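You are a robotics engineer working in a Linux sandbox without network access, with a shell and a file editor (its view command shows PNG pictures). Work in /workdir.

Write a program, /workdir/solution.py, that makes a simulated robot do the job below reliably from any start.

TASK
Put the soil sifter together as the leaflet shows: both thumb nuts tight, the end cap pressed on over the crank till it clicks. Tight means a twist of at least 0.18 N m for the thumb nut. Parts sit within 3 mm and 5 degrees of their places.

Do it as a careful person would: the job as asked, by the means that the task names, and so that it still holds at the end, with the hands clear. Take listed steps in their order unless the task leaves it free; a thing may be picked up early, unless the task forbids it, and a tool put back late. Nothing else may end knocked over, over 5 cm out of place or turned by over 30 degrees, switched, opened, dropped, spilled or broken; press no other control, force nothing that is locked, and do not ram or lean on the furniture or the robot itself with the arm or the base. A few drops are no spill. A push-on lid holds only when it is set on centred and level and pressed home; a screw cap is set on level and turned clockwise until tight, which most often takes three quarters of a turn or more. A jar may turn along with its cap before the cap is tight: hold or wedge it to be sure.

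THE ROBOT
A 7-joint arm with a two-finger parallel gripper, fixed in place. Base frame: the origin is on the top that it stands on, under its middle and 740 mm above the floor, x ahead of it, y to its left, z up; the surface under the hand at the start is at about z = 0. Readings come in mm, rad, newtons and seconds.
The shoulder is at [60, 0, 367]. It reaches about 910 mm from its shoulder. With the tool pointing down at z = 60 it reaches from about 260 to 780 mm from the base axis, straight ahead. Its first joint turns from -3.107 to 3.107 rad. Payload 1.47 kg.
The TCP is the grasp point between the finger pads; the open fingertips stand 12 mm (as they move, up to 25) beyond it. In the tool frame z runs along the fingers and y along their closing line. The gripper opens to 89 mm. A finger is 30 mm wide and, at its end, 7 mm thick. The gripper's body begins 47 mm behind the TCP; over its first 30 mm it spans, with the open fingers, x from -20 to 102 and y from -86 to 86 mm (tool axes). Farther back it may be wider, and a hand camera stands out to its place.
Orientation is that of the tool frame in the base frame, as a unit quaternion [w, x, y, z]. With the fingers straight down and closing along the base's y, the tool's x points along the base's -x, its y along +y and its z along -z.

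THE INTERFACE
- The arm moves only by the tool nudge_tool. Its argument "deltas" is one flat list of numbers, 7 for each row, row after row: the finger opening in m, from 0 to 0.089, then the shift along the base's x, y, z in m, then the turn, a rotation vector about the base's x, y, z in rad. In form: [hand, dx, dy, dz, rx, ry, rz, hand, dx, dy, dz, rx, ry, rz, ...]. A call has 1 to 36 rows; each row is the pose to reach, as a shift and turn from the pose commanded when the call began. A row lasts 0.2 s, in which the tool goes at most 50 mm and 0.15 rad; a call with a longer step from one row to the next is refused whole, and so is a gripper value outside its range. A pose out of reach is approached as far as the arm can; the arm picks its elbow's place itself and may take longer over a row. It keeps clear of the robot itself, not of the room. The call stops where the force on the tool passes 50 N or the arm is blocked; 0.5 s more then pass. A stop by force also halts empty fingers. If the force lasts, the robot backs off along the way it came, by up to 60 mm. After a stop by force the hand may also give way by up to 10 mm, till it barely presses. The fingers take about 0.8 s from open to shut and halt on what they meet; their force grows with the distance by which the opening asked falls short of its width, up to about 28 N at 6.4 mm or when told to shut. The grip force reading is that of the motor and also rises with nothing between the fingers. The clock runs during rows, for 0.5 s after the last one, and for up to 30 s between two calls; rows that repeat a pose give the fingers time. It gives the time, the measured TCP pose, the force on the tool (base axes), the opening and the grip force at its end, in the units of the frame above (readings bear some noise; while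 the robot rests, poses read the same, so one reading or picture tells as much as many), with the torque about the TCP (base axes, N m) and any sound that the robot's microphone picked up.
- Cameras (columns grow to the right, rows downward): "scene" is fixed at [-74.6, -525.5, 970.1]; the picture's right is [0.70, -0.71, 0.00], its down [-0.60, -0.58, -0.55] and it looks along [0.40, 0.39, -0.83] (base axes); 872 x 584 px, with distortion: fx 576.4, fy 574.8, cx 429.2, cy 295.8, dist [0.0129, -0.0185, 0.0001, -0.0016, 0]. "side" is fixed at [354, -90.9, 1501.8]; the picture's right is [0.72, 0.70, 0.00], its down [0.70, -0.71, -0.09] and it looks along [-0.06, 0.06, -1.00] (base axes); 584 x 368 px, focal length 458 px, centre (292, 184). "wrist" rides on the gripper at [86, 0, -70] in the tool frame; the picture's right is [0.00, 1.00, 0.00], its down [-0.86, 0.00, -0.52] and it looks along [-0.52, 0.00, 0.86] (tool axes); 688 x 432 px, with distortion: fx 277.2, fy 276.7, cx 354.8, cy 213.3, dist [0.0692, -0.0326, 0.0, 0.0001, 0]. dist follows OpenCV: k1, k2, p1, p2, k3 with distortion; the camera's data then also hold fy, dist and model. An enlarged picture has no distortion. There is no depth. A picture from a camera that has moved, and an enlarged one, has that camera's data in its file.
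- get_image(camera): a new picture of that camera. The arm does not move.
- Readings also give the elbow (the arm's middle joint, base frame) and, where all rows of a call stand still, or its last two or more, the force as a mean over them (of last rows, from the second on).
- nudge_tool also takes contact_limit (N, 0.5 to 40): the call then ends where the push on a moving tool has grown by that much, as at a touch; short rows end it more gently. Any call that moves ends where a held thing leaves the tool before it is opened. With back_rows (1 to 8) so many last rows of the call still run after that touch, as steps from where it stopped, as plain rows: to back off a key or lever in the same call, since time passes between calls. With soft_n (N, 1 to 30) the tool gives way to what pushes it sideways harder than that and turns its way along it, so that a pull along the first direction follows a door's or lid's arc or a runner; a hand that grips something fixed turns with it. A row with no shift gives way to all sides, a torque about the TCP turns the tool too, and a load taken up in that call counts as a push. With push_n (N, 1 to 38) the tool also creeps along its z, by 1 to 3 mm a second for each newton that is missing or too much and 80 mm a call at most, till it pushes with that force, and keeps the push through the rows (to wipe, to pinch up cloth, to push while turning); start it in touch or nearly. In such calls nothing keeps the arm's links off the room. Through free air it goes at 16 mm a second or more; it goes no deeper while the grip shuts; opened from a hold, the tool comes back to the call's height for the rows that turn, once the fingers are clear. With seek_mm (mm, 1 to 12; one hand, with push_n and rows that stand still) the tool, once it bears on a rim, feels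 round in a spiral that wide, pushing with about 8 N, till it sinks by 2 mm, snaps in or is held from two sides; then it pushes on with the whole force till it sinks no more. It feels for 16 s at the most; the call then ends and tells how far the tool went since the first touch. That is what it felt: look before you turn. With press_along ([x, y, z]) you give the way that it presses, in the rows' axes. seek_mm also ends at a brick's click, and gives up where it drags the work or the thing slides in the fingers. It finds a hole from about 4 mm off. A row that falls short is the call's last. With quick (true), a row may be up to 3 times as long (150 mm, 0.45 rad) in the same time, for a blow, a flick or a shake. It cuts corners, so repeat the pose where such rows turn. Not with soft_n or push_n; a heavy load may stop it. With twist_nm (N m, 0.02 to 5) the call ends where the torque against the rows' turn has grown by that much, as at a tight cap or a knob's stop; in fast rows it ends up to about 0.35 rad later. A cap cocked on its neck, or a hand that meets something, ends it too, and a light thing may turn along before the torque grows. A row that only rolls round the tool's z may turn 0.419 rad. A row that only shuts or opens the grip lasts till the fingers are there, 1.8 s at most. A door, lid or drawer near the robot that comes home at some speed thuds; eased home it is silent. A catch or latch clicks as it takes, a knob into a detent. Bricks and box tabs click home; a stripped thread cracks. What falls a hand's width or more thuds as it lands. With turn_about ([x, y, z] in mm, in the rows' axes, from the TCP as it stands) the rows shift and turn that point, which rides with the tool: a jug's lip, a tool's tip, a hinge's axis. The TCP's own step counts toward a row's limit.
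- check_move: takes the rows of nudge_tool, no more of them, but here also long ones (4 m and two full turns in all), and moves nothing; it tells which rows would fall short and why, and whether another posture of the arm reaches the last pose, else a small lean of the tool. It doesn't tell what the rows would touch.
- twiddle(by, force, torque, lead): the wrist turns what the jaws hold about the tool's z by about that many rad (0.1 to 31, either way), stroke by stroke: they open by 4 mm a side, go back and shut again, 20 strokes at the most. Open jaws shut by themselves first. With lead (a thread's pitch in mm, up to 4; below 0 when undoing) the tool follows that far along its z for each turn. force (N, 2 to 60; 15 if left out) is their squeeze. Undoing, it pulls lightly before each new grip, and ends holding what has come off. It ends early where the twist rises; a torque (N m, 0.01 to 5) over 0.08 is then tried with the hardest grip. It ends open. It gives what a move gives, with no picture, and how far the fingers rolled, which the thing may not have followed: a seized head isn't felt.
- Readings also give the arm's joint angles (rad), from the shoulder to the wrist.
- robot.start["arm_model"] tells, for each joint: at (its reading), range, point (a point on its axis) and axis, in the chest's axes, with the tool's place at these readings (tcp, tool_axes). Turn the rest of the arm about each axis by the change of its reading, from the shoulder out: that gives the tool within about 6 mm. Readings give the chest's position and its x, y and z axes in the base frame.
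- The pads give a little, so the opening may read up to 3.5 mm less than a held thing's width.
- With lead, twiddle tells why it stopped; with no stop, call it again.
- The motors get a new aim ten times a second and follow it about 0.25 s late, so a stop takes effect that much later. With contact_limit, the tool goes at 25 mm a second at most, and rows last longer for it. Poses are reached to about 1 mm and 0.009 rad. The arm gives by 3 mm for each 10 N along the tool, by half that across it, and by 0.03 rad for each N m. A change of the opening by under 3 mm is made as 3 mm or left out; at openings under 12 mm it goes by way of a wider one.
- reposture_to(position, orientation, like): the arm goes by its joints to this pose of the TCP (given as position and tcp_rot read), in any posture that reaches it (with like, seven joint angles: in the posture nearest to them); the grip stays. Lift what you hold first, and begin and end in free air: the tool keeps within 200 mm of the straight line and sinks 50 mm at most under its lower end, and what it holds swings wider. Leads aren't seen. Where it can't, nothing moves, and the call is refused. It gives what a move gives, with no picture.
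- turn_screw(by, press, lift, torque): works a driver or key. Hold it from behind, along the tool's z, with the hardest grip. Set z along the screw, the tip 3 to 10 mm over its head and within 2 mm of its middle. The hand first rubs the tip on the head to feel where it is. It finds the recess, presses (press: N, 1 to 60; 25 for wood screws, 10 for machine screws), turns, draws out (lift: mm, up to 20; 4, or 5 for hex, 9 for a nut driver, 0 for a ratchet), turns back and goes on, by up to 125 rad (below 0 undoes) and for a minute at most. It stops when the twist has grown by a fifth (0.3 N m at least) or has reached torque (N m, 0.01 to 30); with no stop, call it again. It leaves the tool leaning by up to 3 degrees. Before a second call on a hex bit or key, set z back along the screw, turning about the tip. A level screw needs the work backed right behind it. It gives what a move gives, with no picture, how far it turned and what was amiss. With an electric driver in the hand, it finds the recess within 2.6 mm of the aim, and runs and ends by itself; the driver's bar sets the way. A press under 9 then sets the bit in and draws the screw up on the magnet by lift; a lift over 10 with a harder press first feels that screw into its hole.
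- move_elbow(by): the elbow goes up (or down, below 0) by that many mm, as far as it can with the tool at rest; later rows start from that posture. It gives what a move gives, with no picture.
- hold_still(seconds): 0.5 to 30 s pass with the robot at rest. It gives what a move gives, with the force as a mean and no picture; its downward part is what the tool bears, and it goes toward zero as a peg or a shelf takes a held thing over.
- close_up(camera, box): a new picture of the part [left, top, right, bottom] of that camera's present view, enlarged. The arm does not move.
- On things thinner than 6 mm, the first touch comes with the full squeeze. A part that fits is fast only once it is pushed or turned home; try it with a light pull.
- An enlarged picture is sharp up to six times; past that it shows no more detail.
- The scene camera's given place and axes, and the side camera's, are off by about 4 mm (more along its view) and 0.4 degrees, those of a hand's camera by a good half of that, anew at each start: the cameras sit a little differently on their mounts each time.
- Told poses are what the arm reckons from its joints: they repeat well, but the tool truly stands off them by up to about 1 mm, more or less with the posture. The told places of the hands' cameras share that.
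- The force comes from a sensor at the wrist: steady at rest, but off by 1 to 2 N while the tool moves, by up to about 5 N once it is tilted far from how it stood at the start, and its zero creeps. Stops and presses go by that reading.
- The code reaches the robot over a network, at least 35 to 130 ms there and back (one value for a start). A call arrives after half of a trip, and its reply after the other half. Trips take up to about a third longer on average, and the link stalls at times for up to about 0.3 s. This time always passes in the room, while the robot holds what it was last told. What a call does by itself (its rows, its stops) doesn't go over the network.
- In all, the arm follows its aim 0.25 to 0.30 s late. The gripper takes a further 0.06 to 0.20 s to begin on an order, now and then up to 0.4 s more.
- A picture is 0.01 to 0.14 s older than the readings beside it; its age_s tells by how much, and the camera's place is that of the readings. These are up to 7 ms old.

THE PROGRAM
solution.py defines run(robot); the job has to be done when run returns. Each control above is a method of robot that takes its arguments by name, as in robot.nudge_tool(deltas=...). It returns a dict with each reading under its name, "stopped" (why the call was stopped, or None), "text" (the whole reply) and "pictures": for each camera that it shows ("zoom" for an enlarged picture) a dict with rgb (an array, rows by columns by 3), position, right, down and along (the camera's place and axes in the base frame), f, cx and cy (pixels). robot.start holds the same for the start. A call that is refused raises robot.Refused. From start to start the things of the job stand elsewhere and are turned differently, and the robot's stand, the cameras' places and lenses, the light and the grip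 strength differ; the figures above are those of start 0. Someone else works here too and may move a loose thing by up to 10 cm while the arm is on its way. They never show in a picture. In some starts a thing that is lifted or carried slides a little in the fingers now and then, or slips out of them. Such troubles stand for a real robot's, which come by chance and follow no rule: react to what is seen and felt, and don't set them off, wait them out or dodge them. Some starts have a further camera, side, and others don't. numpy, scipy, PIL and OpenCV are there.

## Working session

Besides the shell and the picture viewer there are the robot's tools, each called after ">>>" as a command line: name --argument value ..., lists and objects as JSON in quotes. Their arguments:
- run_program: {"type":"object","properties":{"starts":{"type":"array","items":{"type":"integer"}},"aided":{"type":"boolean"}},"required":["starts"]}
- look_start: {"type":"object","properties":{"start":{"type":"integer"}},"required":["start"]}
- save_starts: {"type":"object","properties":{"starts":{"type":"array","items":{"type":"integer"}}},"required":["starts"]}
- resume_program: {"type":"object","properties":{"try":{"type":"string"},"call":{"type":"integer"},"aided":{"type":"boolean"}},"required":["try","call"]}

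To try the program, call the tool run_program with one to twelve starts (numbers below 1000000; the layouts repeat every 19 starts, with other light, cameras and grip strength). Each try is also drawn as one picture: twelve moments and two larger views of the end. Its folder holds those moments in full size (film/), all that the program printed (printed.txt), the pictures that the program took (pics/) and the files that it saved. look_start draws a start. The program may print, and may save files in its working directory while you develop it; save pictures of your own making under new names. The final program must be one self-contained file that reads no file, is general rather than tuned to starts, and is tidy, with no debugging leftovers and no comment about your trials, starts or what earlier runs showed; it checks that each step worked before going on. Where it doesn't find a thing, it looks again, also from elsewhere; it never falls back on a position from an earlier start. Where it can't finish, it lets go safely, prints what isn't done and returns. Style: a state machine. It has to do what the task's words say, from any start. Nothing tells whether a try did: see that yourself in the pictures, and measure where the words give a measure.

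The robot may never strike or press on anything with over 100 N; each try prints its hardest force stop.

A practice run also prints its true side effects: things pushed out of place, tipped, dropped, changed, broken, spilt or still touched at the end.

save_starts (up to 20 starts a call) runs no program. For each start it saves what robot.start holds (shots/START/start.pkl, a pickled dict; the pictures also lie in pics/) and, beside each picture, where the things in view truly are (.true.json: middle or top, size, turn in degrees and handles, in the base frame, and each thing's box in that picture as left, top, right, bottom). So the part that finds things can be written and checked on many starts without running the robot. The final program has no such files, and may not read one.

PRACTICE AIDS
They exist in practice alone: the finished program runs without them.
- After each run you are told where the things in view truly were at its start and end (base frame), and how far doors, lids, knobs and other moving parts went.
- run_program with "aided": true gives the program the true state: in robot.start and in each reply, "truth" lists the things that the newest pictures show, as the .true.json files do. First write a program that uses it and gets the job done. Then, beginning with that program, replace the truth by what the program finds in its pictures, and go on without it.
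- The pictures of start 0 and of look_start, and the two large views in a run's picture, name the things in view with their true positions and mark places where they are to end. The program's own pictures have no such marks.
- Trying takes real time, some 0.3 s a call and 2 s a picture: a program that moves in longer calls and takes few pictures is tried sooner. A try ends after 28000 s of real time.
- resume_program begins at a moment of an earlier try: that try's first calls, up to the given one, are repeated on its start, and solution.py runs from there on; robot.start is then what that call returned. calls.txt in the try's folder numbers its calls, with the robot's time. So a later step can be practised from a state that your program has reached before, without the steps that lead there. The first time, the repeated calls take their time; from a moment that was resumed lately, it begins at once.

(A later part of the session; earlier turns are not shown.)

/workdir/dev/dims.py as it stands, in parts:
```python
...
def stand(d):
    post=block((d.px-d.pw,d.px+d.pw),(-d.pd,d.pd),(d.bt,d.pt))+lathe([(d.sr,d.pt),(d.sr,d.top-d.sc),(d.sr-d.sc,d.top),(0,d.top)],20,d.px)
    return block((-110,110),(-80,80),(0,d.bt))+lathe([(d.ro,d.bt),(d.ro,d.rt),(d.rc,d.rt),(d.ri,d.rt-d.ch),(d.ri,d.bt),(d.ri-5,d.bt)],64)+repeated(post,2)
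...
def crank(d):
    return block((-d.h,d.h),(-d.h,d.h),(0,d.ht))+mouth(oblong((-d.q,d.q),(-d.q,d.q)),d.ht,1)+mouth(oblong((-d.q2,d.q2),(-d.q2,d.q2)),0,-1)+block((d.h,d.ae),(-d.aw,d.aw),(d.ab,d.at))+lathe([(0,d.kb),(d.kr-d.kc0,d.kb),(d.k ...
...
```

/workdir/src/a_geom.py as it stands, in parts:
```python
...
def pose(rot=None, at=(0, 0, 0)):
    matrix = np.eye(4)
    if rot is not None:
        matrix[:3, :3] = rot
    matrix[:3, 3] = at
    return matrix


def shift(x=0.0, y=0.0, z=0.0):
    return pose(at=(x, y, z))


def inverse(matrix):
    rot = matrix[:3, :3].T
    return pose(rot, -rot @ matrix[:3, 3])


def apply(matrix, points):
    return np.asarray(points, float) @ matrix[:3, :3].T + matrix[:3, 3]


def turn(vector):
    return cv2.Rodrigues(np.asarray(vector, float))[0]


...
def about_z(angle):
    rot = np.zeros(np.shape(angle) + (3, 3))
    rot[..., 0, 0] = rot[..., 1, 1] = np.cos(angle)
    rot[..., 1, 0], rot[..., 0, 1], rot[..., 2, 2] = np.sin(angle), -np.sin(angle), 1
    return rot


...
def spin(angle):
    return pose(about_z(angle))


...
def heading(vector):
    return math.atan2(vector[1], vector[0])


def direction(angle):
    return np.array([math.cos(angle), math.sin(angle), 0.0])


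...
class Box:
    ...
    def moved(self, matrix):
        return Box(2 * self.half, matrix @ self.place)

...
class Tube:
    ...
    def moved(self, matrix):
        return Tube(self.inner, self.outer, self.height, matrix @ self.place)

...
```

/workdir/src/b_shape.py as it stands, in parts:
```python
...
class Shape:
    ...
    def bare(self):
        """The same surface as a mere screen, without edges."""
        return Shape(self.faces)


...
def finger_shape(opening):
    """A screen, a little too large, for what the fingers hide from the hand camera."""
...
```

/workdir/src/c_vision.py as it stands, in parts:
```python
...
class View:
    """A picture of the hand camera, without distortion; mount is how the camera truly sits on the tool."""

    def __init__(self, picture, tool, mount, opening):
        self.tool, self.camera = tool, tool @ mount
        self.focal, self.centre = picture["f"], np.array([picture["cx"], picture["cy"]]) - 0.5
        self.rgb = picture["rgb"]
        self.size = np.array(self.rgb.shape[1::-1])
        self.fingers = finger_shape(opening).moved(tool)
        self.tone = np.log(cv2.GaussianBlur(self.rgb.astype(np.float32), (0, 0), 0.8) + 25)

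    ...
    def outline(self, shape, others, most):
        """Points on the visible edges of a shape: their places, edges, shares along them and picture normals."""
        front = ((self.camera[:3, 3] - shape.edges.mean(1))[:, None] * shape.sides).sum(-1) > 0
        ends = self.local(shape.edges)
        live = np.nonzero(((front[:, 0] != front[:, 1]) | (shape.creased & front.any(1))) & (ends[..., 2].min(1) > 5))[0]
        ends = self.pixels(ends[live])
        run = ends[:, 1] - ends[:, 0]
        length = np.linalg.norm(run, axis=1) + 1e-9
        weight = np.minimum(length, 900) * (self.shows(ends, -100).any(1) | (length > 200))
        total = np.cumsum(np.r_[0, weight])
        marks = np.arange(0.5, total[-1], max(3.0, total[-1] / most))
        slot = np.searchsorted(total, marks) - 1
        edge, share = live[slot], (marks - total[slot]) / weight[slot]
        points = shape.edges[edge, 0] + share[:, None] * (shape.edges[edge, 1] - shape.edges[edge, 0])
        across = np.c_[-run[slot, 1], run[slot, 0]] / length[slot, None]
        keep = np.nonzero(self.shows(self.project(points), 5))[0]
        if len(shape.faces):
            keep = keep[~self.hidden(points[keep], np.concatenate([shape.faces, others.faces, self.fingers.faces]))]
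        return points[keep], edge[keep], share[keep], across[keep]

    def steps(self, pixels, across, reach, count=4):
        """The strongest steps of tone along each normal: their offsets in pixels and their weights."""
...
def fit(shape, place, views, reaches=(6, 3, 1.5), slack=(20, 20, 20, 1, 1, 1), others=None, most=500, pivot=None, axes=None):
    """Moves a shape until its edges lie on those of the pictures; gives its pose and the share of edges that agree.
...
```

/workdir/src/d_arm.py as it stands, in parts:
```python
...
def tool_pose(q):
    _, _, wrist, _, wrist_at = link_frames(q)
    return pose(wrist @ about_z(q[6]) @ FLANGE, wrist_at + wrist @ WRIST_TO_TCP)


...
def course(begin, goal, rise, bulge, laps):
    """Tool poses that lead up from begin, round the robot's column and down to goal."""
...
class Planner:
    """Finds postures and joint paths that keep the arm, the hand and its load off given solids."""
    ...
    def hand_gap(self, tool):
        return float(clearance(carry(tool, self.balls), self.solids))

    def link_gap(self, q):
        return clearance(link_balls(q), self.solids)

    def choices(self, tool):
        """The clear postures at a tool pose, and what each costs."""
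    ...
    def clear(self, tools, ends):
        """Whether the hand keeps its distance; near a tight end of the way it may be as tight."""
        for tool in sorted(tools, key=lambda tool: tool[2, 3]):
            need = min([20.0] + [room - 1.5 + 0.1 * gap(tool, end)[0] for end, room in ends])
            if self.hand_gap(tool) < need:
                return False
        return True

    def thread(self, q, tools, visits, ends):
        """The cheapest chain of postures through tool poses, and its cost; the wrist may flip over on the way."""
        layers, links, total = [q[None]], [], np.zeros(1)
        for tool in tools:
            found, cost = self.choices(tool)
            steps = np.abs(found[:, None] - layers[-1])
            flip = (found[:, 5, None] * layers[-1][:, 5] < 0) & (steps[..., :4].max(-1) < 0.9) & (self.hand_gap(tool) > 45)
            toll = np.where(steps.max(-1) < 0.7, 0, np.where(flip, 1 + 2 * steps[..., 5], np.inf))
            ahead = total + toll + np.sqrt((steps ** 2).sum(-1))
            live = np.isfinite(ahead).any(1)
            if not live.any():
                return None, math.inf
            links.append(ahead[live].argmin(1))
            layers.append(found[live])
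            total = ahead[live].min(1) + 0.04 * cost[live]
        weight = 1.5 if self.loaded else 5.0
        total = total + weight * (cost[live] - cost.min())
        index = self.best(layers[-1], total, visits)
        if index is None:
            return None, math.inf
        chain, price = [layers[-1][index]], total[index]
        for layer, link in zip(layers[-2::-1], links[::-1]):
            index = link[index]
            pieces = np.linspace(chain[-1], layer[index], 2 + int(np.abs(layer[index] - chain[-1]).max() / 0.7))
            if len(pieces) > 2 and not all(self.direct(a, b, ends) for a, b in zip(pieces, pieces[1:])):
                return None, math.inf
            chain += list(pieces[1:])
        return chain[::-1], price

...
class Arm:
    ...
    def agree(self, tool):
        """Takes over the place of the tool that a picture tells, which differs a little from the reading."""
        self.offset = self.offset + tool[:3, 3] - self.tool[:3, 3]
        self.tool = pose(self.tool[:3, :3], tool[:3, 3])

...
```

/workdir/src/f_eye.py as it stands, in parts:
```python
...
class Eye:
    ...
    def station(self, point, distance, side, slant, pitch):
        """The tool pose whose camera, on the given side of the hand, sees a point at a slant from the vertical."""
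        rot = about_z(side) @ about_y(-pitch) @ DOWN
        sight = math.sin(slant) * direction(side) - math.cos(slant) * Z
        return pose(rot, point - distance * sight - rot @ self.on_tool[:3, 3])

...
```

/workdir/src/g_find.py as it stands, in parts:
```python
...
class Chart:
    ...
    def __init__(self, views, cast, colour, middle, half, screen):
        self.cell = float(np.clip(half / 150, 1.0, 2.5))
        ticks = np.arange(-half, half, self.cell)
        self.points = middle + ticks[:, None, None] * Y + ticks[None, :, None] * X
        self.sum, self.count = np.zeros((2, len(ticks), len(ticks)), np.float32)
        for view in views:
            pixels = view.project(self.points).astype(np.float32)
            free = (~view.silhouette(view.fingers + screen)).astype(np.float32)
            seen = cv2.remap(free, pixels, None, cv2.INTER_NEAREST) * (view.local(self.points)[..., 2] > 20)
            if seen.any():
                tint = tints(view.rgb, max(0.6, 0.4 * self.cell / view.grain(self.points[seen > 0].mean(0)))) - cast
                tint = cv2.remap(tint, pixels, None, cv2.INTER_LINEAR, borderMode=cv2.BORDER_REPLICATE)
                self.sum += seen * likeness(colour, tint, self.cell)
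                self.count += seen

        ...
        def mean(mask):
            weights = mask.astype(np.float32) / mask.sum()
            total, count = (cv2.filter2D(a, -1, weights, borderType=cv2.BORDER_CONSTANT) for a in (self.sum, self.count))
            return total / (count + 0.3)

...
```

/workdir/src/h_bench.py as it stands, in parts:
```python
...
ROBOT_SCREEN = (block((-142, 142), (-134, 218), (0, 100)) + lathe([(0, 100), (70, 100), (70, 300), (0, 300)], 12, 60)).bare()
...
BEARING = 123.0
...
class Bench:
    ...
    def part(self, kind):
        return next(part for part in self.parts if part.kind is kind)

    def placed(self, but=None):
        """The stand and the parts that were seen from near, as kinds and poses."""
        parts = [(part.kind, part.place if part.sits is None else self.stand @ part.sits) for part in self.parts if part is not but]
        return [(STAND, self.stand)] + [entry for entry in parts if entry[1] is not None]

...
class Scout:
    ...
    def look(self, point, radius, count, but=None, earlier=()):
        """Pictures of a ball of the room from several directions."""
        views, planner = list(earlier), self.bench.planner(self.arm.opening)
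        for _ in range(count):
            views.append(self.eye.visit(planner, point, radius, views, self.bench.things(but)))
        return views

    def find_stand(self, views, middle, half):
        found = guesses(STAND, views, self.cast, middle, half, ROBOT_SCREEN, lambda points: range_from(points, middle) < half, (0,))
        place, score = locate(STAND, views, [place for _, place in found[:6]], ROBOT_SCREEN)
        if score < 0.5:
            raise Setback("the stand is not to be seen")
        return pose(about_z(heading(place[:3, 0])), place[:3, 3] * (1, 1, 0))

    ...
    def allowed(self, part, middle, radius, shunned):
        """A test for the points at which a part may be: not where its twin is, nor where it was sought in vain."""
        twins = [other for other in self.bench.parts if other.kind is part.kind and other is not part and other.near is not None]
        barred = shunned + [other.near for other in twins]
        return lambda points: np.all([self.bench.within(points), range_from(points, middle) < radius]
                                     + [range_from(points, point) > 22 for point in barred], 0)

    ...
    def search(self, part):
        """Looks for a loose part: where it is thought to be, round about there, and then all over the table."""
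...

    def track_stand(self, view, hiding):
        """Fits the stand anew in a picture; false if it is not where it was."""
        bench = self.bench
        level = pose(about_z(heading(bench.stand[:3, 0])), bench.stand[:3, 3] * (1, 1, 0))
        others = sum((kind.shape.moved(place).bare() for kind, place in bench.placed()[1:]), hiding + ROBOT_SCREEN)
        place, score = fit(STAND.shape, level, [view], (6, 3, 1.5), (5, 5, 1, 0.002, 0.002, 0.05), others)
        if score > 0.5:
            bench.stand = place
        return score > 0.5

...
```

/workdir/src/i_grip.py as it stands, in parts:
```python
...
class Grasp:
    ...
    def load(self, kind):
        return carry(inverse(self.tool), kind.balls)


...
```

```bash
cd /workdir && head -12 runs/021_start57/log.txt | cut -c1-200; python - <<'EOF'
import pickle,glob,numpy as np
exec(open('/workdir/src/a_geom.py').read()+open('/workdir/src/b_shape.py').read()+open('/workdir/src/c_vision.py').read()+open('/workdir/src/d_arm.py').read())
for f in sorted(glob.glob('shots/*/start.pkl'),key=lambda f:int(f.split('/')[1])):
    s=pickle.load(open(f,'rb')); print(f.split('/')[1],s['position'],np.round(s['joint angles'],1),end=' | ')
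print(tool_pose(np.array([-0.5,0,-0.1,2,0,1.1,2.5]))[:3,3])
EOF
sed -n 105,120p runs/021_start75/log.txt | cut -c1-180; sed -n 168,203p runs/021_start61/log.txt | cut -c1-180
```

```text
[   0.0 #0] SURVEY  q [-0.5  0.  -0.1  2.   0.   1.1  2.5] real 0
[   0.8 #1]   travel False to [ 142. -355.  415.] 0.7s
[   0.8 #1]   travel False to [ 328. -247.  415.] 0.7s
[   0.8 #1]   travel False to [421. -52. 415.] 0.7s
[   0.8 #1]   travel False to [387. 161. 415.] 0.7s
[   0.8 #1]   travel False to [239. 317. 415.] 0.7s
[   0.8 #1]   travel False to [ 29. 363. 415.] 0.7s
[   0.8 #1] SETBACK could not look round
[   0.8 #1] RECOVER  q [-0.5  0.  -0.1  2.   0.   1.1  2.5] real 24
[   0.8 #1] SURVEY  q [-0.5  0.  -0.1  2.   0.   1.1  2.5] real 24
[   6.0 #2]   travel False to [ 142. -355.  415.] 0.7s
[   6.0 #2]   travel False to [ 328. -247.  415.] 0.7s
0 [424.2, -136.4, 366.2] [-0.8 -0.3  0.4  2.2  0.1  1.2  2.7] | 1 [114.0, -401.8, 350.3] [-1.5 -0.2  0.1  2.2  0.   1.2  1.7] | 2 [451.7, 102.1, 298.7] [ 1.6 -0.6 -1.2  2.3 -0.6  1.2 -2.4] | 3 [451.0, 104.4, 313.2] [ 1.6 -0.6 -1.2  2.3 -0.6  1.2 -2.4] | 4 [328.9, -262.8, 302.4] [-0.9 -0.3  0.1  2.4  0.   1.   2.3] | 5 [424.9, -184.1, 356.6] [-1.  -0.3  0.5  2.2  0.1  1.2  2.6] | 6 [264.4, -283.7, 269.9] [-1.  -0.3  0.1  2.6  0.   0.9  2.2] | 7 [461.7, -32.3, 303.0] [ 1.5  1.1 -1.9  2.2  1.   1.5  2.3] | 8 [420.5, -199.8, 366.1] [-1.  -0.2  0.5  2.2  0.1  1.2  2.5] | 9 [455.2, 83.2, 303.9] [ 1.6 -0.6 -1.2  2.3 -0.6  1.2 -2.4] | 10 [513.6, -145.9, 276.3] [ 1.   0.8 -1.6  2.   0.9  1.3  2.2] | 11 [157.5, -489.3, 305.6] [-1.3  0.1 -0.1  2.   0.   1.1  1.8] | 12 [374.9, -339.4, 343.9] [-0.8 -0.   0.   2.   0.   1.1  2.3] | 13 [43.0, -356.2, 306.1] [-1.7 -0.4  0.1  2.5  0.   1.   1.5] | 14 [414.2, 299.7, 293.6] [ 0.6  0.   0.1  2.1 -0.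   1.  -2.4] | 15 [344.3, -324.9, 269.7] [-0.9 -0.1  0.   2.3  0.   0.9  2.3] | 16 [102.3, -351.3, 286.2] [-1.6 -0.3  0.1  2.5  0.   1.   1.7] | 17 [423.9, -185.0, 307.8] [-0.7 -0.2  0.3  2.3  0.1  1.   2.6] | 18 [165.9, -372.2, 361.7] [-1.4 -0.3  0.1  2.2  0.   1.2  1.8] | 19 [185.6, -331.1, 296.0] [-1.3 -0.4  0.1  2.5  0.   1.   1.9] | [ 458.12714976 -272.37343755  344.51383432]
[ 360.9 #231]      nudge [  0.     0.   -16.75] [0. 0. 0.] pos [314.3, -60.6, 154.3] F [-1.0, 0.0, -0.9] Tz -0.04 open 28.0 stopped in row 2: the force on the tool  
[ 365.2 #235]      nudge [  0.     0.   -18.65] [0. 0. 0.] pos [312.3, -59.6, 155.3] F [3.1, 0.2, -1.9] Tz 0.09 open 28.0 stopped in row 3: the force on the tool  
[ 369.5 #239]      nudge [  0.     0.   -20.35] [0. 0. 0.] pos [312.9, -60.4, 153.9] F [0.2, 0.5, -1.2] Tz 0.05 open 28.0 stopped in row 4: the force on the tool  
[ 374.0 #243]      nudge [  0.     0.   -18.65] [0. 0. 0.] pos [312.7, -59.1, 152.0] F [1.1, -1.0, -1.6] Tz -0.04 open 28.0 stopped in row 5: the force on the tool  
[ 375.1 #245]   held v55 score 0.57/0.67 slid [ 0.2  0.1 -1.4] [ 0.1 -2.2 -0.1] at [314.1 -59.9 136. ] yaw 164.9 tilt 2.6 | err [1.1 0.1 0. ] true yaw -15.0 tilt 3
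[ 379.5 #249]      nudge [  0.     0.   -19.49] [0. 0. 0.] pos [313.4, -58.7, 154.3] F [-0.6, 0.1, -1.2] Tz 0.01 open 28.0 stopped in row 3: the force on the tool  
[ 383.6 #253]      nudge [  0.     0.   -20.96] [0. 0. 0.] pos [311.7, -60.6, 155.2] F [3.1, 0.1, -1.8] Tz 0.07 open 28.0 stopped in row 3: the force on the tool  
[ 387.9 #257]      nudge [  0.     0.   -22.03] [0. 0. 0.] pos [313.5, -59.9, 156.4] F [-4.9, 1.2, 1.0] Tz 0.0 open 28.0 stopped in row 3: the force on the tool  
[ 392.3 #261]      nudge [  0.     0.   -23.65] [0. 0. 0.] pos [311.4, -59.4, 157.1] F [4.4, -1.2, -2.4] Tz 0.01 open 28.0 stopped in row 4: the force on the tool  
[ 393.4 #263]   held v56 score 0.68/0.68 slid [ 0.2 -0.1  0.9] [-0.2 -0.5 -0.1] at [313.2 -60.2 139.5] yaw 164.8 tilt 0.5 | err [ 0.2 -0.2 -1.5] true yaw -15.0 tilt 2
[ 394.6 #264]   felt down: off [-2.6  0.7 19.6]
[ 394.6 #264] SETBACK the bridge does not go in
[ 394.6 #264] RECOVER bridge q [-0.1 -0.4 -0.2  3.  -0.1  0.5  0.1] real 767
[ 398.0 #265] INSERT bridge q [-0.1 -0.7 -0.1  2.9 -0.1  0.9  0.1] real 774
[ 400.7 #268]   held v57 score 0.67/0.68 slid [-0.3 -0.  -0.1] [-0.1  0.1  0. ] at [314.5 -61.5 221.7] yaw 164.7 tilt 0.3 | err [ 0.5 -0.5 -1.3] true yaw -15.0 tilt 2
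[ 402.2 #270]   fit stand v58 score 0.78 moved [ 0.6  0.7 -0.4] at [314.9 -59.8  67.6] yaw 164.0 tilt 0.1 | err [ 0.9 -0.8 -0.4] true yaw -16.0 tilt 0
[ 771.8 #477] PICK crank q [-0.5 -0.4 -0.2  2.7 -0.1  0.8  0.5] real 1469
[ 771.8 #477]   grasp direct True w 22 open 48.0 lean 8 cam [-0.96  0.23  0.14] at [ 345. -527.   37.] slide [0. 0. 0.] 0.0s
[ 781.1 #484]   fit crank v75 score 0.68 moved [-0.2 -0.1 -0. ] at [ 371.4 -533.7   30.2] yaw -13.5 tilt 8.5 | err [-0.6 -0.7  0.2] true yaw -14.0 tilt 8
[ 790.8 #490] INSERT crank q [-0.7  0.8 -0.4  1.5  0.2  0.9  2.2] real 1484
[ 796.0 #493]       reposture_to [394.4, -314.1, 194.7] the held thing left the tool; the commanded pose is now the measured one thud
[ 796.0 #493] SETBACK the part slipped from the fingers
[ 796.0 #493] RECOVER crank q [-0.3  0.2 -0.4  2.3 -0.   0.7  1.3] real 1492
[ 797.0 #494] FIND crank q [-0.4  0.2 -0.4  2.3 -0.   0.7  1.3] real 1493
[ 806.0 #501]   guess crank half 229 contrast 0.79 at [ 266. -265.   13.] 12.0s
[ 824.5 #507]   guess crank half 107 contrast 0.75 at [ 307. -224.   13.] 2.7s
[ 824.5 #507]   locate crank v77 score 0.68 2.0s at [ 255.3 -229.2   10.4] yaw -36.7 tilt 89.7 | err [ 0.3 -0.2 -0.6] true yaw -37.0 tilt 90
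[ 824.5 #507] PICK crank q [-0.9  0.1 -0.1  2.5  0.   0.5  0.7] real 1530
[ 824.5 #507]   grasp direct False w 21 open 47.0 lean 30 cam [-0.52 -0.69 -0.51] at [ 282. -242.   32.] slide [0. 0. 0.] 0.7s
[ 834.1 #511]   fit crank v78 score 0.71 moved [ 0.1 -0.5 -0.4] at [ 255.4 -229.7   10.1] yaw -36.7 tilt 89.4 | err [ 0.4 -0.7 -0.9] true yaw -37.0 tilt 90
[ 844.1 #517] SET_DOWN crank q [-1.1  0.2  0.1  2.5  0.7  0.8  0.5] real 1545
[ 845.3 #519]   held v79 score 0.72/0.72 slid [ 0.3  0.1 -0.4] [ 0.2  0.3 -0.1] at [ 254.8 -229.6   80.1] yaw -36.7 tilt 89.7 | err [-0.2 -0.6 -0.9] true yaw -37.0 tilt 90
[ 845.3 #519]   travel False to [358. 166. 112.] 0.2s
[ 845.3 #519]   travel False to [358. 136. 112.] 0.2s
[ 845.3 #519]   travel False to [402. 205. 112.] 0.2s
[ 845.3 #519]   travel False to [372. 175. 112.] 0.2s
[ 845.3 #519] SETBACK found no place for the crank
[ 845.3 #519] RECOVER crank q [-1.1  0.2  0.1  2.5  0.7  0.8  0.5] real 1548
[ 850.1 #520] SET_DOWN crank q [-1.1  0.   0.   2.6  0.6  0.9  0.7] real 1561
[ 851.2 #522]   held v80 score 0.71/0.71 slid [ 0.1 -0.  -0.1] [0.3 0.1 0.2] at [ 254.3 -229.7  149.9] yaw -37.1 tilt 89.8 | err [-0.7 -0.7 -1.1] true yaw -37.0 tilt 90
[ 860.5 #528]   held v81 score 0.69/0.70 slid [0.1 0.  0. ] [-0.   0.1  0.1] at [381.1 184.3  90.5] yaw -150.7 tilt 90.0 | err [ 1.1 -0.7 -0.5] true yaw -151.0 tilt 90
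[ 867.0 #531]      nudge [ -0.64  -0.19 -12.81] [-0.   -0.   -0.01] pos [358.0, 166.3, 41.3] F [0.2, -0.1, 0.9] Tz -0.04 open 20.8 stopped in row 9: the force on the tool  
[ 871.5 #535] FIND crank q [ 1.4  0.3 -0.5  2.5 -0.6  0.6 -0.7] real 1582
[ 881.0 #543]   guess crank half 107 contrast 0.81 at [374. 137.  13.] 2.7s
[ 881.0 #543]   locate crank v83 score 0.66 1.2s at [380.5 184.5  19.4] yaw -149.9 tilt 89.3 | err [ 0.5 -1.5 -0.6] true yaw -150.0 tilt 90
[ 881.0 #543] PICK crank q [ 1.1  0.  -0.6  2.5  0.   0.6  0.3] real 1593
[ 881.0 #543]   grasp direct False w 21 open 47.0 lean 19 cam [ 0.48 -0.81 -0.33] at [366. 151.  38.] slide [0. 0. 0.] 2.3s
[ 892.4 #547]   fit crank v84 score 0.78 moved [ 0.2  0.1 -0.2] at [380.6 184.6  19.2] yaw -150.0 tilt 89.2 | err [ 0.6 -1.4 -0.8] true yaw -150.0 tilt 90
[ 902.5 #553]      nudge [ 0.  0. 40.] [0. 0. 0.] pos [364.9, 153.0, 108.7] F [0.5, -0.3, 0.3] Tz 0.0 open 0.0 stopped in row 4: the held thing left th 
[ 902.5 #553] SETBACK the part slipped from the fingers
[ 902.5 #553] RECOVER crank q [0.2 0.1 0.1 2.6 0.7 0.5 0.8] real 1610
[ 907.1 #555] FIND crank q [ 0.2 -0.1  0.1  2.6  0.5  0.7  0.9] real 1612
```

>>> save_starts --starts '[57]'

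```text
shots/57: start.pkl, pics/000_scene.true.json, pics/000_wrist.true.json, pics/000_side.true.json
```

```bash
cd /workdir && cat > dev/t23.py <<'EOF'
import pickle,glob,time,numpy as np
exec(''.join(open(f).read() for f in sorted(glob.glob('/workdir/src/*.py'))))
np.set_printoptions(precision=2,suppress=True,linewidth=160)
s=pickle.load(open('shots/57/start.pkl','rb')); q=np.array(s['joint angles']); print(q,s['position'])
class R: start=s
arm=Arm(R); eye=Eye(R,arm)
pl=Planner([box((-3000, 3000), (-3000, 3000), (0, 300))])
side=math.copysign(PI/2,q[6])
goal=eye.station(SHOULDER * (1, 1, 0) + 360 * direction(-0.9), 510, -0.9 - side, 0, 0.35)
b=tool_pose(q); ends=[(t,pl.hand_gap(t)) for t in (b,goal)]; print([e[1] for e in ends], pl.link_gap(q))
for rise in (None,40,90):
    tools=course(b,goal,rise,0,0); print(rise,pl.clear(tools[:-1],ends),[round(pl.hand_gap(t)) for t in tools],[len(pl.choices(t)[0]) for t in tools])
    f,c=pl.choices(tools[0]); print(f[np.abs(f-q).max(1).argsort()[:3]])
    print(pl.thread(q,tools,(),ends)[1])
EOF
python dev/t23.py
```

```text
[-0.54  0.03 -0.08  2.02  0.    1.09  2.52] [446.4, -277.7, 323.7]
[12.245255562955776, 80.0] 43.578115615954175
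None True [12, 21, 30, 39, 49, 59, 68, 78, 80, 80, 80] [50, 67, 74, 78, 82, 83, 91, 94, 95, 93, 93]
[[ 0.26  0.04 -0.89  2.02  0.04  1.09  2.49]
 [-1.44  0.04  0.82  2.02 -0.03  1.09  2.54]
 [ 0.65  0.1  -1.31  2.02  0.1   1.1   2.44]]
inf
40 True [45, 78, 80, 80, 80, 80, 80, 80, 80, 80, 80, 80, 80] [50, 52, 51, 52, 56, 56, 60, 64, 63, 69, 78, 94, 93]
[[ 0.84  0.03 -1.48  1.95  0.03  1.19  2.49]
 [ 0.89  0.09 -1.56  1.95  0.1   1.19  2.44]
 [ 0.89  0.16 -1.58  1.95  0.17  1.2   2.39]]
inf
90 True [42, 73, 80, 80, 80, 80, 80, 80, 80, 80, 80, 80, 80, 80, 80, 80] [50, 50, 52, 48, 63, 59, 57, 59, 63, 63, 70, 69, 74, 73, 88, 93]
[[ 0.8   0.03 -1.44  1.96  0.04  1.18  2.49]
 [ 0.88  0.09 -1.54  1.96  0.1   1.18  2.44]
 [ 0.88  0.16 -1.57  1.95  0.17  1.19  2.39]]
inf
```

```bash
cd /workdir && sed -n 92,105p runs/021_start75/log.txt | cut -c1-180;  sed -n 118,130p runs/021_start75/log.txt | cut -c1-180; grep -n "passed its limit" runs/021_start67/log.txt | cut -c1-220; awk '/PRESS/{f=1} f{print} /CHECK/{if(f)exit}' runs/021_start67/log.txt | cut -c1-170 | tail -16
```

```text
[ 323.4 #198]   fit stand v48 score 0.74 moved [ 0.2 -1.  -0.2] at [315.5 -59.9  67.8] yaw 164.2 tilt 0.1 | err [ 1.5 -0.9 -0.2] true yaw -16.0 tilt 0
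[ 323.4 #198]   fit paddle v49 score 0.00 moved [0. 0. 0.] at [315.1 -60.5 120.8] yaw 163.5 tilt 0.3 | err [ 1.1 -1.5 -0.2] true yaw -17.0 tilt 0
[ 326.7 #201]   held v50 score 0.73/0.74 slid [ 0.3  0.  -0.1] [ 0. -0. -0.] at [314.9 -61.2 186.5] yaw 164.4 tilt 0.3 | err [ 0.9 -0.2 -0.5] true yaw -16.0 tilt 1
[ 326.7 #201]   fit stand v51 score 0.76 moved [-1.1 -0.7 -0.5] at [314.3 -60.4  67.5] yaw 164.8 tilt 0.0 | err [ 0.3 -1.4 -0.5] true yaw -16.0 tilt 0
[ 326.7 #201]   fit paddle v52 score 0.00 moved [0. 0. 0.] at [314.  -60.9 120.6] yaw 164.1 tilt 0.3 | err [ 0.  -1.9 -0.4] true yaw -17.0 tilt 0
[ 333.1 #204]   felt down: off [ 0.7  0.1 -0.1]
[ 337.1 #207]      nudge [  0.     0.   -27.94] [0. 0. 0.] pos [313.6, -59.7, 154.3] F [-0.4, 0.5, -0.8] Tz -0.04 open 28.0 stopped in row 7: the force on the tool  
[ 338.2 #209]   held v53 score 0.67/0.69 slid [ 0.2 -0.   0.1] [-0. -0.  0.] at [314.8 -60.5 136.6] yaw 164.5 tilt 0.3 | err [ 0.8 -0.5 -0.4] true yaw -15.0 tilt 1
[ 342.7 #213]      nudge [  0.    0.  -19.7] [0. 0. 0.] pos [314.1, -60.4, 156.6] F [-0.3, 0.2, -1.3] Tz 0.0 open 28.0 stopped in row 3: the force on the tool  
[ 347.1 #217]      nudge [  0.    0.  -21.9] [0. 0. 0.] pos [313.6, -59.5, 153.4] F [-0.1, 0.1, -1.0] Tz 0.01 open 28.0 stopped in row 4: the force on the tool  
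[ 351.2 #221]      nudge [  0.     0.   -19.21] [0. 0. 0.] pos [313.1, -60.5, 154.5] F [-0.2, 0.1, -1.4] Tz 0.01 open 28.0 stopped in row 3: the force on the tool  
[ 355.6 #225]      nudge [  0.    0.  -20.1] [0. 0. 0.] pos [314.4, -59.2, 152.3] F [-0.3, -0.1, -0.9] Tz 0.01 open 28.0 stopped in row 4: the force on the tool  
[ 356.7 #227]   held v54 score 0.66/0.67 slid [-0.  -0.1  0.6] [ 0.2 -0.4  0.1] at [315.5 -59.8 134.1] yaw 164.6 tilt 0.9 | err [ 0.5 -0.8 -0.9] true yaw -15.0 tilt 3
[ 360.9 #231]      nudge [  0.     0.   -16.75] [0. 0. 0.] pos [314.3, -60.6, 154.3] F [-1.0, 0.0, -0.9] Tz -0.04 open 28.0 stopped in row 2: the force on the tool  
[ 398.0 #265] INSERT bridge q [-0.1 -0.7 -0.1  2.9 -0.1  0.9  0.1] real 774
[ 400.7 #268]   held v57 score 0.67/0.68 slid [-0.3 -0.  -0.1] [-0.1  0.1  0. ] at [314.5 -61.5 221.7] yaw 164.7 tilt 0.3 | err [ 0.5 -0.5 -1.3] true yaw -15.0 tilt 2
[ 402.2 #270]   fit stand v58 score 0.78 moved [ 0.6  0.7 -0.4] at [314.9 -59.8  67.6] yaw 164.0 tilt 0.1 | err [ 0.9 -0.8 -0.4] true yaw -16.0 tilt 0
[ 402.2 #270]   fit paddle v59 score 0.00 moved [0. 0. 0.] at [314.5 -60.3 120.6] yaw 163.4 tilt 0.3 | err [ 2.5 -1.3 -0.4] true yaw -17.0 tilt 0
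[ 405.4 #273]   held v60 score 0.67/0.69 slid [0.1 0.  0.1] [-0.  -0.1 -0. ] at [313.9 -60.3 186.2] yaw 164.3 tilt 0.1 | err [ 0.9 -0.3 -0.8] true yaw -16.0 tilt 1
[ 405.4 #273]   fit stand v61 score 0.73 moved [-0.1 -0.1 -0.6] at [314.7 -59.9  67.4] yaw 164.0 tilt 0.1 | err [ 0.7 -0.9 -0.6] true yaw -16.0 tilt 0
[ 405.4 #273]   fit paddle v62 score 0.00 moved [0. 0. 0.] at [314.3 -60.4 120.4] yaw 163.4 tilt 0.3 | err [ 2.3 -1.4 -0.6] true yaw -17.0 tilt 0
[ 411.7 #276]   felt down: off [ 0.6 -0.1  0.6]
[ 416.9 #279]      nudge [  0.     0.   -28.58] [0. 0. 0.] pos [312.7, -58.4, 141.7] F [-0.1, -0.1, -0.8] Tz 0.0 open 28.0 stopped in row 12: the force on the tool 
[ 416.9 #279]   felt down: off [0.2 0.6 1.5]
[ 416.9 #279] RELEASE bridge q [ 0.6 -0.5 -1.   3.  -0.8  0.6  0.6] real 807
[ 421.2 #282] CHECK bridge q [ 0.5 -0.9 -0.7  2.8 -0.6  1.1  0.6] real 810
[ 423.7 #285]   fit stand v63 score 0.75 moved [-0.   0.4 -0.4] at [314.6 -59.4  67.6] yaw 164.1 tilt 0.2 | err [ 0.6 -0.4 -0.4] true yaw -16.0 tilt 0
[1341.0 #840]      nudge [ 0.   0.  -1.3] [0. 0. 0.] pos [304.2, -209.2, 197.5] F [0.1, 0.2, -0.1] Tz 0.0 open 0.0  
[1342.2 #841]      nudge [-0.    0.02 -1.3 ] [0. 0. 0.] pos [304.7, -209.5, 197.2] F [0.5, 0.1, 2.3] Tz 0.01 open 0.0  
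[1343.4 #842]      nudge [ 0.04  0.01 -1.3 ] [0. 0. 0.] pos [305.3, -210.1, 196.9] F [0.7, 0.2, 3.8] Tz 0.0 open 0.0  
[1344.7 #843]      nudge [ 0.08  0.03 -1.3 ] [0. 0. 0.] pos [305.7, -209.9, 196.8] F [0.8, 0.2, 5.8] Tz 0.0 open 0.0  
[1345.9 #844]      nudge [ 0.11  0.03 -1.3 ] [0. 0. 0.] pos [306.5, -210.4, 196.7] F [0.8, 0.8, 9.5] Tz 0.0 open 0.0  
[1347.1 #845]      nudge [ 0.06  0.15 -1.3 ] [0. 0. 0.] pos [307.0, -210.6, 196.6] F [0.0, 1.6, 11.7] Tz 0.0 open 0.0  
[1348.3 #846]      nudge [-0.02  0.25 -1.3 ] [0. 0. 0.] pos [306.9, -210.9, 196.6] F [0.1, 2.1, 13.7] Tz 0.01 open 0.0  
[1349.6 #847]      nudge [-0.03  0.32 -1.3 ] [0. 0. 0.] pos [307.2, -210.6, 196.5] F [-0.4, 1.8, 15.5] Tz -0.01 open 0.0  
[1350.8 #848]      nudge [-0.09  0.28 -1.3 ] [0. 0. 0.] pos [307.5, -210.6, 196.5] F [-1.3, 1.9, 17.8] Tz 0.0 open 0.0  
[1352.1 #849]      nudge [-0.24  0.28 -1.3 ] [0. 0. 0.] pos [307.6, -210.8, 196.4] F [-1.7, 2.9, 22.2] Tz 0.01 open 0.0  
[1353.3 #850]      nudge [-0.31  0.47 -1.3 ] [0. 0. 0.] pos [308.0, -210.4, 196.1] F [-2.5, 2.1, 24.1] Tz 0.01 open 0.0  
[1354.5 #851]      nudge [-0.41  0.33 -1.3 ] [0. 0. 0.] pos [307.8, -210.4, 196.0] F [-1.7, 2.2, 25.7] Tz 0.0 open 0.0  
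[1355.8 #852]      nudge [-0.28  0.34 -1.3 ] [0. 0. 0.] pos [307.3, -210.2, 195.4] F [-1.7, 2.5, 25.7] Tz 0.0 open 0.0  snap
[1357.4 #853]      nudge [ 1.09 -2.5  16.9 ] [0. 0. 0.] pos [304.0, -209.6, 198.0] F [0.2, -0.1, -0.3] Tz 0.0 open 0.0  
[1358.6 #854]      nudge [ 0.  0. 60.] [0. 0. 0.] pos [304.0, -209.1, 258.6] F [0.0, 0.2, -0.2] Tz 0.0 open 0.0  
[1358.6 #854] CHECK end cap q [-0.6 -0.4 -0.1  2.7 -0.   0.9 -2.2] real 2135
```

```bash
cd /workdir && grep -h "fit stand" runs/021_*/log.txt | python -c "
import sys,re,numpy as np
R=[]
for l in sys.stdin:
    m=re.search(r'score ([\d.]+) moved \[(.*?)\] at \[(.*?)\] yaw ([-\d.]+).*err \[(.*?)\] true yaw ([-\d.]+)',l)
    if m:
        e=np.array(m[5].split(),float); mv=np.array(m[2].split(),float); dy=(float(m[4])-float(m[6])+90)%180-90
        R.append((float(m[1]),np.hypot(*e[:2]),np.hypot(*mv[:2]),dy,e[2]))
R=np.array(R)
for lo,hi in ((0,.5),(.5,.6),(.6,.7),(.7,.8),(.8,1)):
    r=R[(R[:,0]>=lo)&(R[:,0]<hi)]
    if len(r): print(lo,len(r),'err rms',np.sqrt((r[:,1]**2).mean()).round(2),'max',r[:,1].max().round(1),'moved rms',np.sqrt((r[:,2]**2).mean()).round(2),'yaw rms',r[:,3].std().round(2),np.abs(r[:,3]).max().round(1),'z',r[:,4].mean().round(2))
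"
```

```text
0 4 err rms 3.1 max 4.3 moved rms 2.93 yaw rms 0.52 0.8 z -0.08
0.5 11 err rms 2.24 max 5.1 moved rms 1.96 yaw rms 0.72 1.8 z 0.0
0.6 61 err rms 1.34 max 3.9 moved rms 1.42 yaw rms 0.62 2.2 z -0.5
0.7 144 err rms 1.14 max 3.7 moved rms 1.14 yaw rms 0.41 1.4 z -0.4
0.8 53 err rms 1.21 max 2.5 moved rms 1.08 yaw rms 0.33 1.1 z -0.48
```

```bash
cd /workdir && grep -n "stopped" runs/021_start67/log.txt | cut -c1-200 | head -40; grep -n "SHORT\|REFUSED" runs/021_*/log.txt | cut -c1-200 | head
```

```text
53:[ 244.5 #139]      nudge [ -1.4    1.14 -35.61] [ 0.  0. -0.] pos [306.6, -211.8, 202.9] F [0.0, 0.2, 0.3] Tz -0.01 open 0.0 stopped in row 2: the held thing left th 
68:[ 305.2 #177]      nudge [ 0.    0.   -7.45] [0. 0. 0.] pos [308.0, -212.7, 99.2] F [-0.2, -0.1, -2.3] Tz 0.0 open 12.0 stopped in row 3: the force on the tool  
85:[ 351.1 #207]      nudge [  0.     0.   -83.81] [0. 0. 0.] pos [308.2, -213.8, 104.0] F [-0.1, -0.2, 0.5] Tz -0.01 open 24.0 stopped in row 34: the force on the tool 
102:[ 396.3 #239]      nudge [  0.     0.   -77.23] [0. 0. 0.] pos [309.2, -213.3, 162.2] F [-0.1, 0.0, 0.4] Tz 0.0 open 8.9 stopped in row 31: the force on the tool 
120:[ 444.2 #275]      nudge [  0.     0.   -27.18] [0. 0. 0.] pos [307.6, -214.0, 140.3] F [-1.3, 1.2, 4.4] Tz -0.04 open 28.1 stopped in row 11: the force on the tool 
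145:[ 550.0 #346]      nudge [ -0.43  -0.44 -12.38] [ 0. -0.  0.] pos [404.0, 183.1, 38.1] F [1.5, -1.0, 0.4] Tz 0.09 open 28.1 stopped in row 10: the force on the tool 
155:[ 602.3 #379]      nudge [  0.27  -0.56 -12.2 ] [ 0. -0. -0.] pos [400.5, 188.3, 35.6] F [3.0, -1.1, 0.0] Tz 0.29 open 28.1 stopped in row 9: the force on the tool  
167:[ 652.0 #414]      nudge [  0.     0.   -26.25] [0. 0. 0.] pos [306.8, -119.3, 158.9] F [0.1, -0.1, -0.1] Tz 0.0 open 28.1 stopped in row 11: the force on the tool 
170:[ 770.9 #475]      nudge [ 0.    0.   -0.52] [ 0.    0.   -2.62] pos [306.8, -118.5, 155.7] F [1.9, 2.1, -0.1] Tz -0.09 open 28.1 stopped in row 7: the torque grew by the 
192:[ 821.7 #513]      nudge [  0.     0.   -24.82] [0. 0. 0.] pos [302.4, -304.2, 160.8] F [0.3, -0.4, 0.4] Tz 0.0 open 28.1 stopped in row 10: the force on the tool 
195:[ 933.8 #570]      nudge [ 0.    0.   -0.52] [ 0.    0.   -2.62] pos [301.2, -301.8, 155.0] F [0.9, -0.2, -0.1] Tz -0.08 open 28.1 stopped in row 7: the torque grew by the 
211:[ 969.5 #599]      nudge [ 0.  0. 40.] [0. 0. 0.] pos [275.1, -607.8, 108.3] F [0.0, -0.3, 0.0] Tz -0.01 open 0.0 stopped in row 4: the held thing left th 
224:[1038.7 #639]      nudge [  0.04   0.3  -11.97] [ 0.01  0.   -0.  ] pos [396.9, 169.9, 39.1] F [0.1, 0.2, 0.6] Tz 0.0 open 20.9 stopped in row 10: the force on the tool 
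246:[1149.3 #701]      nudge [  0.28  -0.1  -11.92] [-0.  0.  0.] pos [394.9, 155.6, 52.7] F [1.6, -0.4, -0.9] Tz 0.26 open 20.9 stopped in row 9: the force on the tool  
260:[1203.7 #736]      nudge [  0.     0.   -38.48] [0. 0. 0.] pos [309.7, -209.4, 189.0] F [0.2, -0.1, -0.4] Tz 0.01 open 22.1 stopped in row 9: the force on the tool  
262:[1210.0 #742]      nudge [  0.     0.   -24.74] [0. 0. 0.] pos [309.8, -209.0, 179.5] F [0.3, -0.2, -0.3] Tz 0.0 open 22.1 stopped in row 7: the force on the tool  
264:[1218.4 #749]      nudge [ 0.    0.   -7.37] [0. 0. 0.] pos [309.3, -209.1, 163.4] F [-0.1, 0.0, 0.7] Tz 0.0 open 22.1 stopped in row 3: the force on the tool  
278:[1270.2 #785]      nudge [  0.42   0.11 -11.83] [ 0.   -0.   -0.01] pos [426.0, 16.2, 40.2] F [-0.8, 0.5, 0.1] Tz 0.04 open 19.7 stopped in row 9: the force on the tool  
292:[1316.7 #817]      nudge [  0.     0.   -24.83] [0. 0. 0.] pos [304.2, -208.7, 189.8] F [-0.2, -0.1, -0.5] Tz 0.0 open 19.9 stopped in row 10: the force on the tool 
295:[1325.6 #826]      nudge [ 0.    0.   -6.01] [0. 0. 0.] pos [307.6, -208.8, 183.8] F [-0.1, 0.5, 0.5] Tz 0.0 open 19.9 stopped in row 3: the force on the tool  
runs/021_start58/log.txt:40:[ 197.5 #105]    REFUSED reposture_to it found no way there; nothing moved
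runs/021_start58/log.txt:108:[ 396.3 #229]    REFUSED reposture_to it found no way there; nothing moved
runs/021_start58/log.txt:109:[ 396.3 #229]    REFUSED reposture_to it found no way there; nothing moved
runs/021_start64/log.txt:50:[ 233.1 #134]    REFUSED reposture_to it found no way there; nothing moved
runs/021_start65/log.txt:129:[ 527.5 #319]    REFUSED reposture_to it found no way there; nothing moved
runs/021_start65/log.txt:130:[ 529.4 #320]    REFUSED reposture_to it found no way there; nothing moved
runs/021_start69/log.txt:37:[ 164.2 #90]    REFUSED reposture_to it found no way there; nothing moved
runs/021_start69/log.txt:38:[ 165.8 #91]    REFUSED reposture_to it found no way there; nothing moved
runs/021_start69/log.txt:39:[ 166.8 #92]    REFUSED reposture_to it found no way there; nothing moved
runs/021_start69/log.txt:40:[ 166.8 #92]    REFUSED reposture_to it found no way there; nothing moved
```

```bash
cd /workdir && ls runs/021_start58/pics | sed -n '1,4p;200,204p'; ls runs/021_start58/pics | wc -l; cat runs/021_start58/pics/$(ls runs/021_start58/pics | grep json | tail -1); grep -A4 "CHECK thumb" runs/021_start{61,63,64,69,70,75}/log.txt | grep "fit thumb\|sits" | cut -c5-190; du -sh runs; df -h /workdir | tail -1
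```

```text
000_scene.json
000_scene.png
000_side.json
000_side.png
700_zoom.png
702_zoom.json
702_zoom.png
704_zoom.json
704_zoom.png
222
{"position": [410.0, -152.6, 324.9], "right": [-0.3247, -0.9458, 0.0055], "down": [-0.8102, 0.2811, 0.5144], "along": [-0.488, 0.1627, -0.8576], "f": 325.7, "cx": 341.2, "cy": 245.1, "age_s": 0.083}/021_start61/log.txt-[ 599.2 #372]   fit thumb nut v67 score 0.86 moved [-0.2 -0.9 -0.1] at [350.6 -26.9 135.8] yaw -58.0 tilt 0.0 | err [-0.4 -0.9 -0.2] true yaw -103.0 tilt 0
/021_start61/log.txt-[ 599.2 #372]   sits [ 0.8 -0.4 -0.1] tilt 0.1
/021_start61/log.txt-[ 771.8 #477]   fit thumb nut v74 score 0.89 moved [-1.8  0.1 -0. ] at [ 299.5 -207.3  135.1] yaw 178.1 tilt 0.1 | err [ 0.5 -0.3 -0.9] true yaw 133.0 tilt 0
/021_start61/log.txt-[ 771.8 #477]   sits [-1.  -0.5 -0. ] tilt 0.1
/021_start63/log.txt-[ 585.6 #350]   fit thumb nut v64 score 0.30 moved [0. 0. 0.] at [295.6 -83.5 136.4] yaw -176.9 tilt 0.1 | err [-2.4  0.5  0.4] true yaw -173.0 tilt 0
/021_start63/log.txt-[ 592.6 #356]   fit thumb nut v66 score 0.48 moved [ 1.  -1.7 -0.8] at [297.6 -83.3 135.7] yaw -177.7 tilt 0.2 | err [-0.4  0.7 -0.3] true yaw -173.0 tilt 0
/021_start63/log.txt-[ 592.6 #356]   sits [ 0.3 -0.1 -0.8] tilt 0.1
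/021_start63/log.txt-[ 761.6 #460]   fit thumb nut v73 score 0.89 moved [-1.7  1.3 -0. ] at [ 226.4 -259.3  136.1] yaw -75.8 tilt 0.0 | err [0.4 0.7 0.1] true yaw -1.0 tilt 0
/021_start63/log.txt-[ 761.6 #460]   sits [-1.4  0.2 -0. ] tilt 0.2
/021_start64/log.txt-[ 641.9 #399]   fit thumb nut v71 score 0.80 moved [ 1.7 -2.  -0. ] at [343.8 -22.2 135. ] yaw 129.2 tilt 0.1 | err [ 0.8 -0.2 -1. ] true yaw -66.0 tilt 0
/021_start64/log.txt-[ 641.9 #399]   sits [-0.4 -0.  -0. ] tilt 0.1
/021_start64/log.txt-[ 802.6 #505]   fit thumb nut v78 score 0.87 moved [-1.8 -0.2 -0.1] at [ 323.7 -210.4  136.3] yaw -23.7 tilt 0.1 | err [ 0.7 -1.4  0.3] true yaw -129.0 tilt 0
/021_start64/log.txt-[ 802.6 #505]   sits [-1.6  0.1 -0.1] tilt 0.1
/021_start69/log.txt-[ 528.5 #340]   fit thumb nut v64 score 0.83 moved [ 2.  -0.6 -0.1] at [ 415.6 -121.7  135.6] yaw 136.3 tilt 0.1 | err [ 1.6 -0.7 -0.4] true yaw 91.0 tilt 0
/021_start69/log.txt-[ 528.5 #340]   sits [ 1.9 -0.2 -0.1] tilt 0.1
/021_start69/log.txt-[ 693.6 #437]   fit thumb nut v71 score 0.88 moved [ 0.6 -0.7 -0.1] at [251.1 -30.  136. ] yaw 135.6 tilt 0.1 | err [ 1.1 -1.   0. ] true yaw -119.0 tilt 0
/021_start69/log.txt-[ 693.6 #437]   sits [-0.  -0.7 -0.1] tilt 0.1
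/021_start70/log.txt-[ 626.7 #389]   fit thumb nut v70 score 0.88 moved [ 0.  -0.6 -0. ] at [316.5 -71.9 135.4] yaw -172.9 tilt 0.2 | err [-0.5  0.1 -0.6] true yaw 82.0 tilt 0
/021_start70/log.txt-[ 626.7 #389]   sits [ 0.  -0.1 -0. ] tilt 0.1
/021_start70/log.txt-[ 787.5 #493]   fit thumb nut v77 score 0.84 moved [-0.6 -0.   0.1] at [ 301.1 -259.4  134.6] yaw 159.6 tilt 0.1 | err [ 0.1  0.6 -1.4] true yaw 144.0 tilt 0
/021_start70/log.txt-[ 787.5 #493]   sits [-0.8  0.4  0.1] tilt 0.1
/021_start75/log.txt-[ 650.8 #433]   fit thumb nut v71 score 0.32 moved [0. 0. 0.] at [231.8 -29.4 136. ] yaw 57.7 tilt 0.1 | err [4.8 1.6 0. ] true yaw 104.0 tilt 0
/021_start75/log.txt-[ 662.2 #440]   fit thumb nut v73 score 0.83 moved [ 2.9  3.2 -1.2] at [228.1 -31.6 134.8] yaw 58.7 tilt 0.2 | err [ 1.1 -0.6 -1.2] true yaw 104.0 tilt 0
/021_start75/log.txt-[ 662.2 #440]   sits [-0.6  0.1 -1.2] tilt 0.2
/021_start75/log.txt-[ 834.3 #540]   fit thumb nut v80 score 0.41 moved [-2.8  2.9 -0.1] at [405.3 -81.7 136.1] yaw -28.8 tilt 0.1 | err [ 1.3 -0.7  0.1] true yaw -22.0 tilt 0
/021_start75/log.txt-[ 834.3 #540]   sits [-1.  -0.1 -0.1] tilt 0.1
2.2G	runs
/dev/vda        252G  3.8G   78G   5% /
```

```bash
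cd /workdir && cp -r src dev/src_021 && python - <<'EOF'
import re
def sub(path, old, new, count=1):
    s=open(path).read()
    assert s.count(old)>=1, (path, old)
    if count==1: assert s.count(old)==1, (path, old, s.count(old))
    open(path,'w').write(s.replace(old,new))
# view screen
sub('src/c_vision.py','self.fingers = finger_shape(opening).moved(tool)','self.hand = finger_shape(opening).moved(tool)')
sub('src/c_vision.py','self.fingers.faces','self.hand.faces')
sub('src/c_vision.py','''"""A picture of the hand camera, without distortion; mount is how the camera truly sits on the tool."""''',
 '''"""A picture of the hand camera, without distortion.

    mount is how the camera truly sits on the tool; hand is the surface of the fingers and of their load.
    """''')
sub('src/g_find.py','view.fingers + screen','view.hand + screen')
# planner
sub('src/d_arm.py','''            toll = np.where(steps.max(-1) < 0.7, 0, np.where(flip, 1 + 2 * steps[..., 5], np.inf))
''','''            sway = np.clip(3 * (np.abs(found[:, 1, None]) + np.abs(layers[-1][:, 1])), 0.35, 1)
            stride = np.maximum(sway * steps[..., [0, 2]].max(-1), steps[..., [1, 3, 4, 5, 6]].max(-1))
            toll = np.where(stride < 0.7, 0, np.where(flip, 1 + 2 * steps[..., 5], np.inf))
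''')
sub('src/d_arm.py','''        """The cheapest chain of postures through tool poses, and its cost; the wrist may flip over on the way."""''',
'''        """The cheapest chain of postures through tool poses, and its cost.

        The wrist may flip over on the way, and an upright upper arm may spin about itself.
        """''')
# bench
s=open('src/h_bench.py').read()
i=s.index('    def track_stand(self'); 
s=s[:i]+'''    def track_stand(self, views):
        """Fits the stand anew; false if it is not near where it was."""
        bench = self.bench
        level = pose(about_z(heading(bench.stand[:3, 0])), bench.stand[:3, 3] * (1, 1, 0))
        others = sum((kind.shape.moved(place).bare() for kind, place in bench.placed()[1:]), ROBOT_SCREEN)
        fits = [fit(STAND.shape, level, views, reaches, (10, 10, 1, 0.002, 0.002, 0.1), others)
                for reaches in ((2.5, 1.5), (6, 3, 1.5), (20, 10, 5, 3, 1.5))]
        place, score = max(fits, key=lambda result: result[1] - min(0.08, 0.02 * gap(result[0], level)[0]))
        if score > 0.5:
            bench.stand = place
        return score > 0.5

    def review_stand(self):
        """Looks at the stand from two sides; if it was moved, finds it again and keeps to the same end of it."""
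        bench = self.bench
        views = self.look(apply(bench.stand, STAND.middle), STAND.radius + 70, 2)
        if not self.track_stand(views):
            place = self.find_stand(views, bench.stand[:3, 3], 300)
            bench.stand = place if place[:3, 0] @ bench.stand[:3, 0] > 0 else place @ spin(PI)
            self.track_stand(views)

    def track_sitting(self, part, views, free=0.3):
        """Fits a part that was put in anew; gives the share of its edges that agree. The shaft may lean under the crank."""
        bench, tries = self.bench, [(0.0, part.sits)]
        if part.kind is NUT:
            tries += [(0.0, part.sits @ spin(angle)) for angle in (-PI / 18, PI / 18)]
        elif part.kind in (PADDLE, CRANK, CAP) and bench.part(CRANK).sits is not None:
            tries += [(abs(lean) / 4, shift(z=BEARING) @ pose(turn(-lean * X)) @ shift(z=-BEARING) @ part.sits)
                      for lean in (-0.035, 0.035, 0.07, 0.11)]
        screens = bench.screens(bench.whereabouts(part), part)
        fits = [(toll, *fit(part.kind.shape, bench.stand @ sits, views, (4, 2, 1.2), (2, 2, free, 0.02, 0.02, 0.1), screens))
                for toll, sits in tries]
        _, place, score = max(fits, key=lambda result: result[2] - result[0])
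        if score > 0.4:
            part.sits = inverse(bench.stand) @ place
        return score
'''
open('src/h_bench.py','w').write(s)
sub('src/h_bench.py','''    def placed(self, but=None):''','''    def whereabouts(self, part):
        return part.near if part.sits is None else apply(self.stand @ part.sits, part.kind.middle)

    def placed(self, but=None):''')
sub('src/h_bench.py','''        twins = [other for other in self.bench.parts if other.kind is part.kind and other is not part and other.near is not None]
        barred = shunned + [other.near for other in twins]
''','''        twins = [self.bench.whereabouts(other) for other in self.bench.parts if other.kind is part.kind and other is not part]
        barred = shunned + [point for point in twins if point is not None]
''')
EOF
python dev/t23.py | grep -v "^ *\[" 
```

```text
None True [12, 21, 30, 39, 49, 59, 68, 78, 80, 80, 80] [50, 67, 74, 78, 82, 83, 91, 94, 95, 93, 93]
inf
40 True [45, 78, 80, 80, 80, 80, 80, 80, 80, 80, 80, 80, 80] [50, 52, 51, 52, 56, 56, 60, 64, 63, 69, 78, 94, 93]
5.029665759383473
90 True [42, 73, 80, 80, 80, 80, 80, 80, 80, 80, 80, 80, 80, 80, 80, 80] [50, 50, 52, 48, 63, 59, 57, 59, 63, 63, 70, 69, 74, 73, 88, 93]
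inf
```

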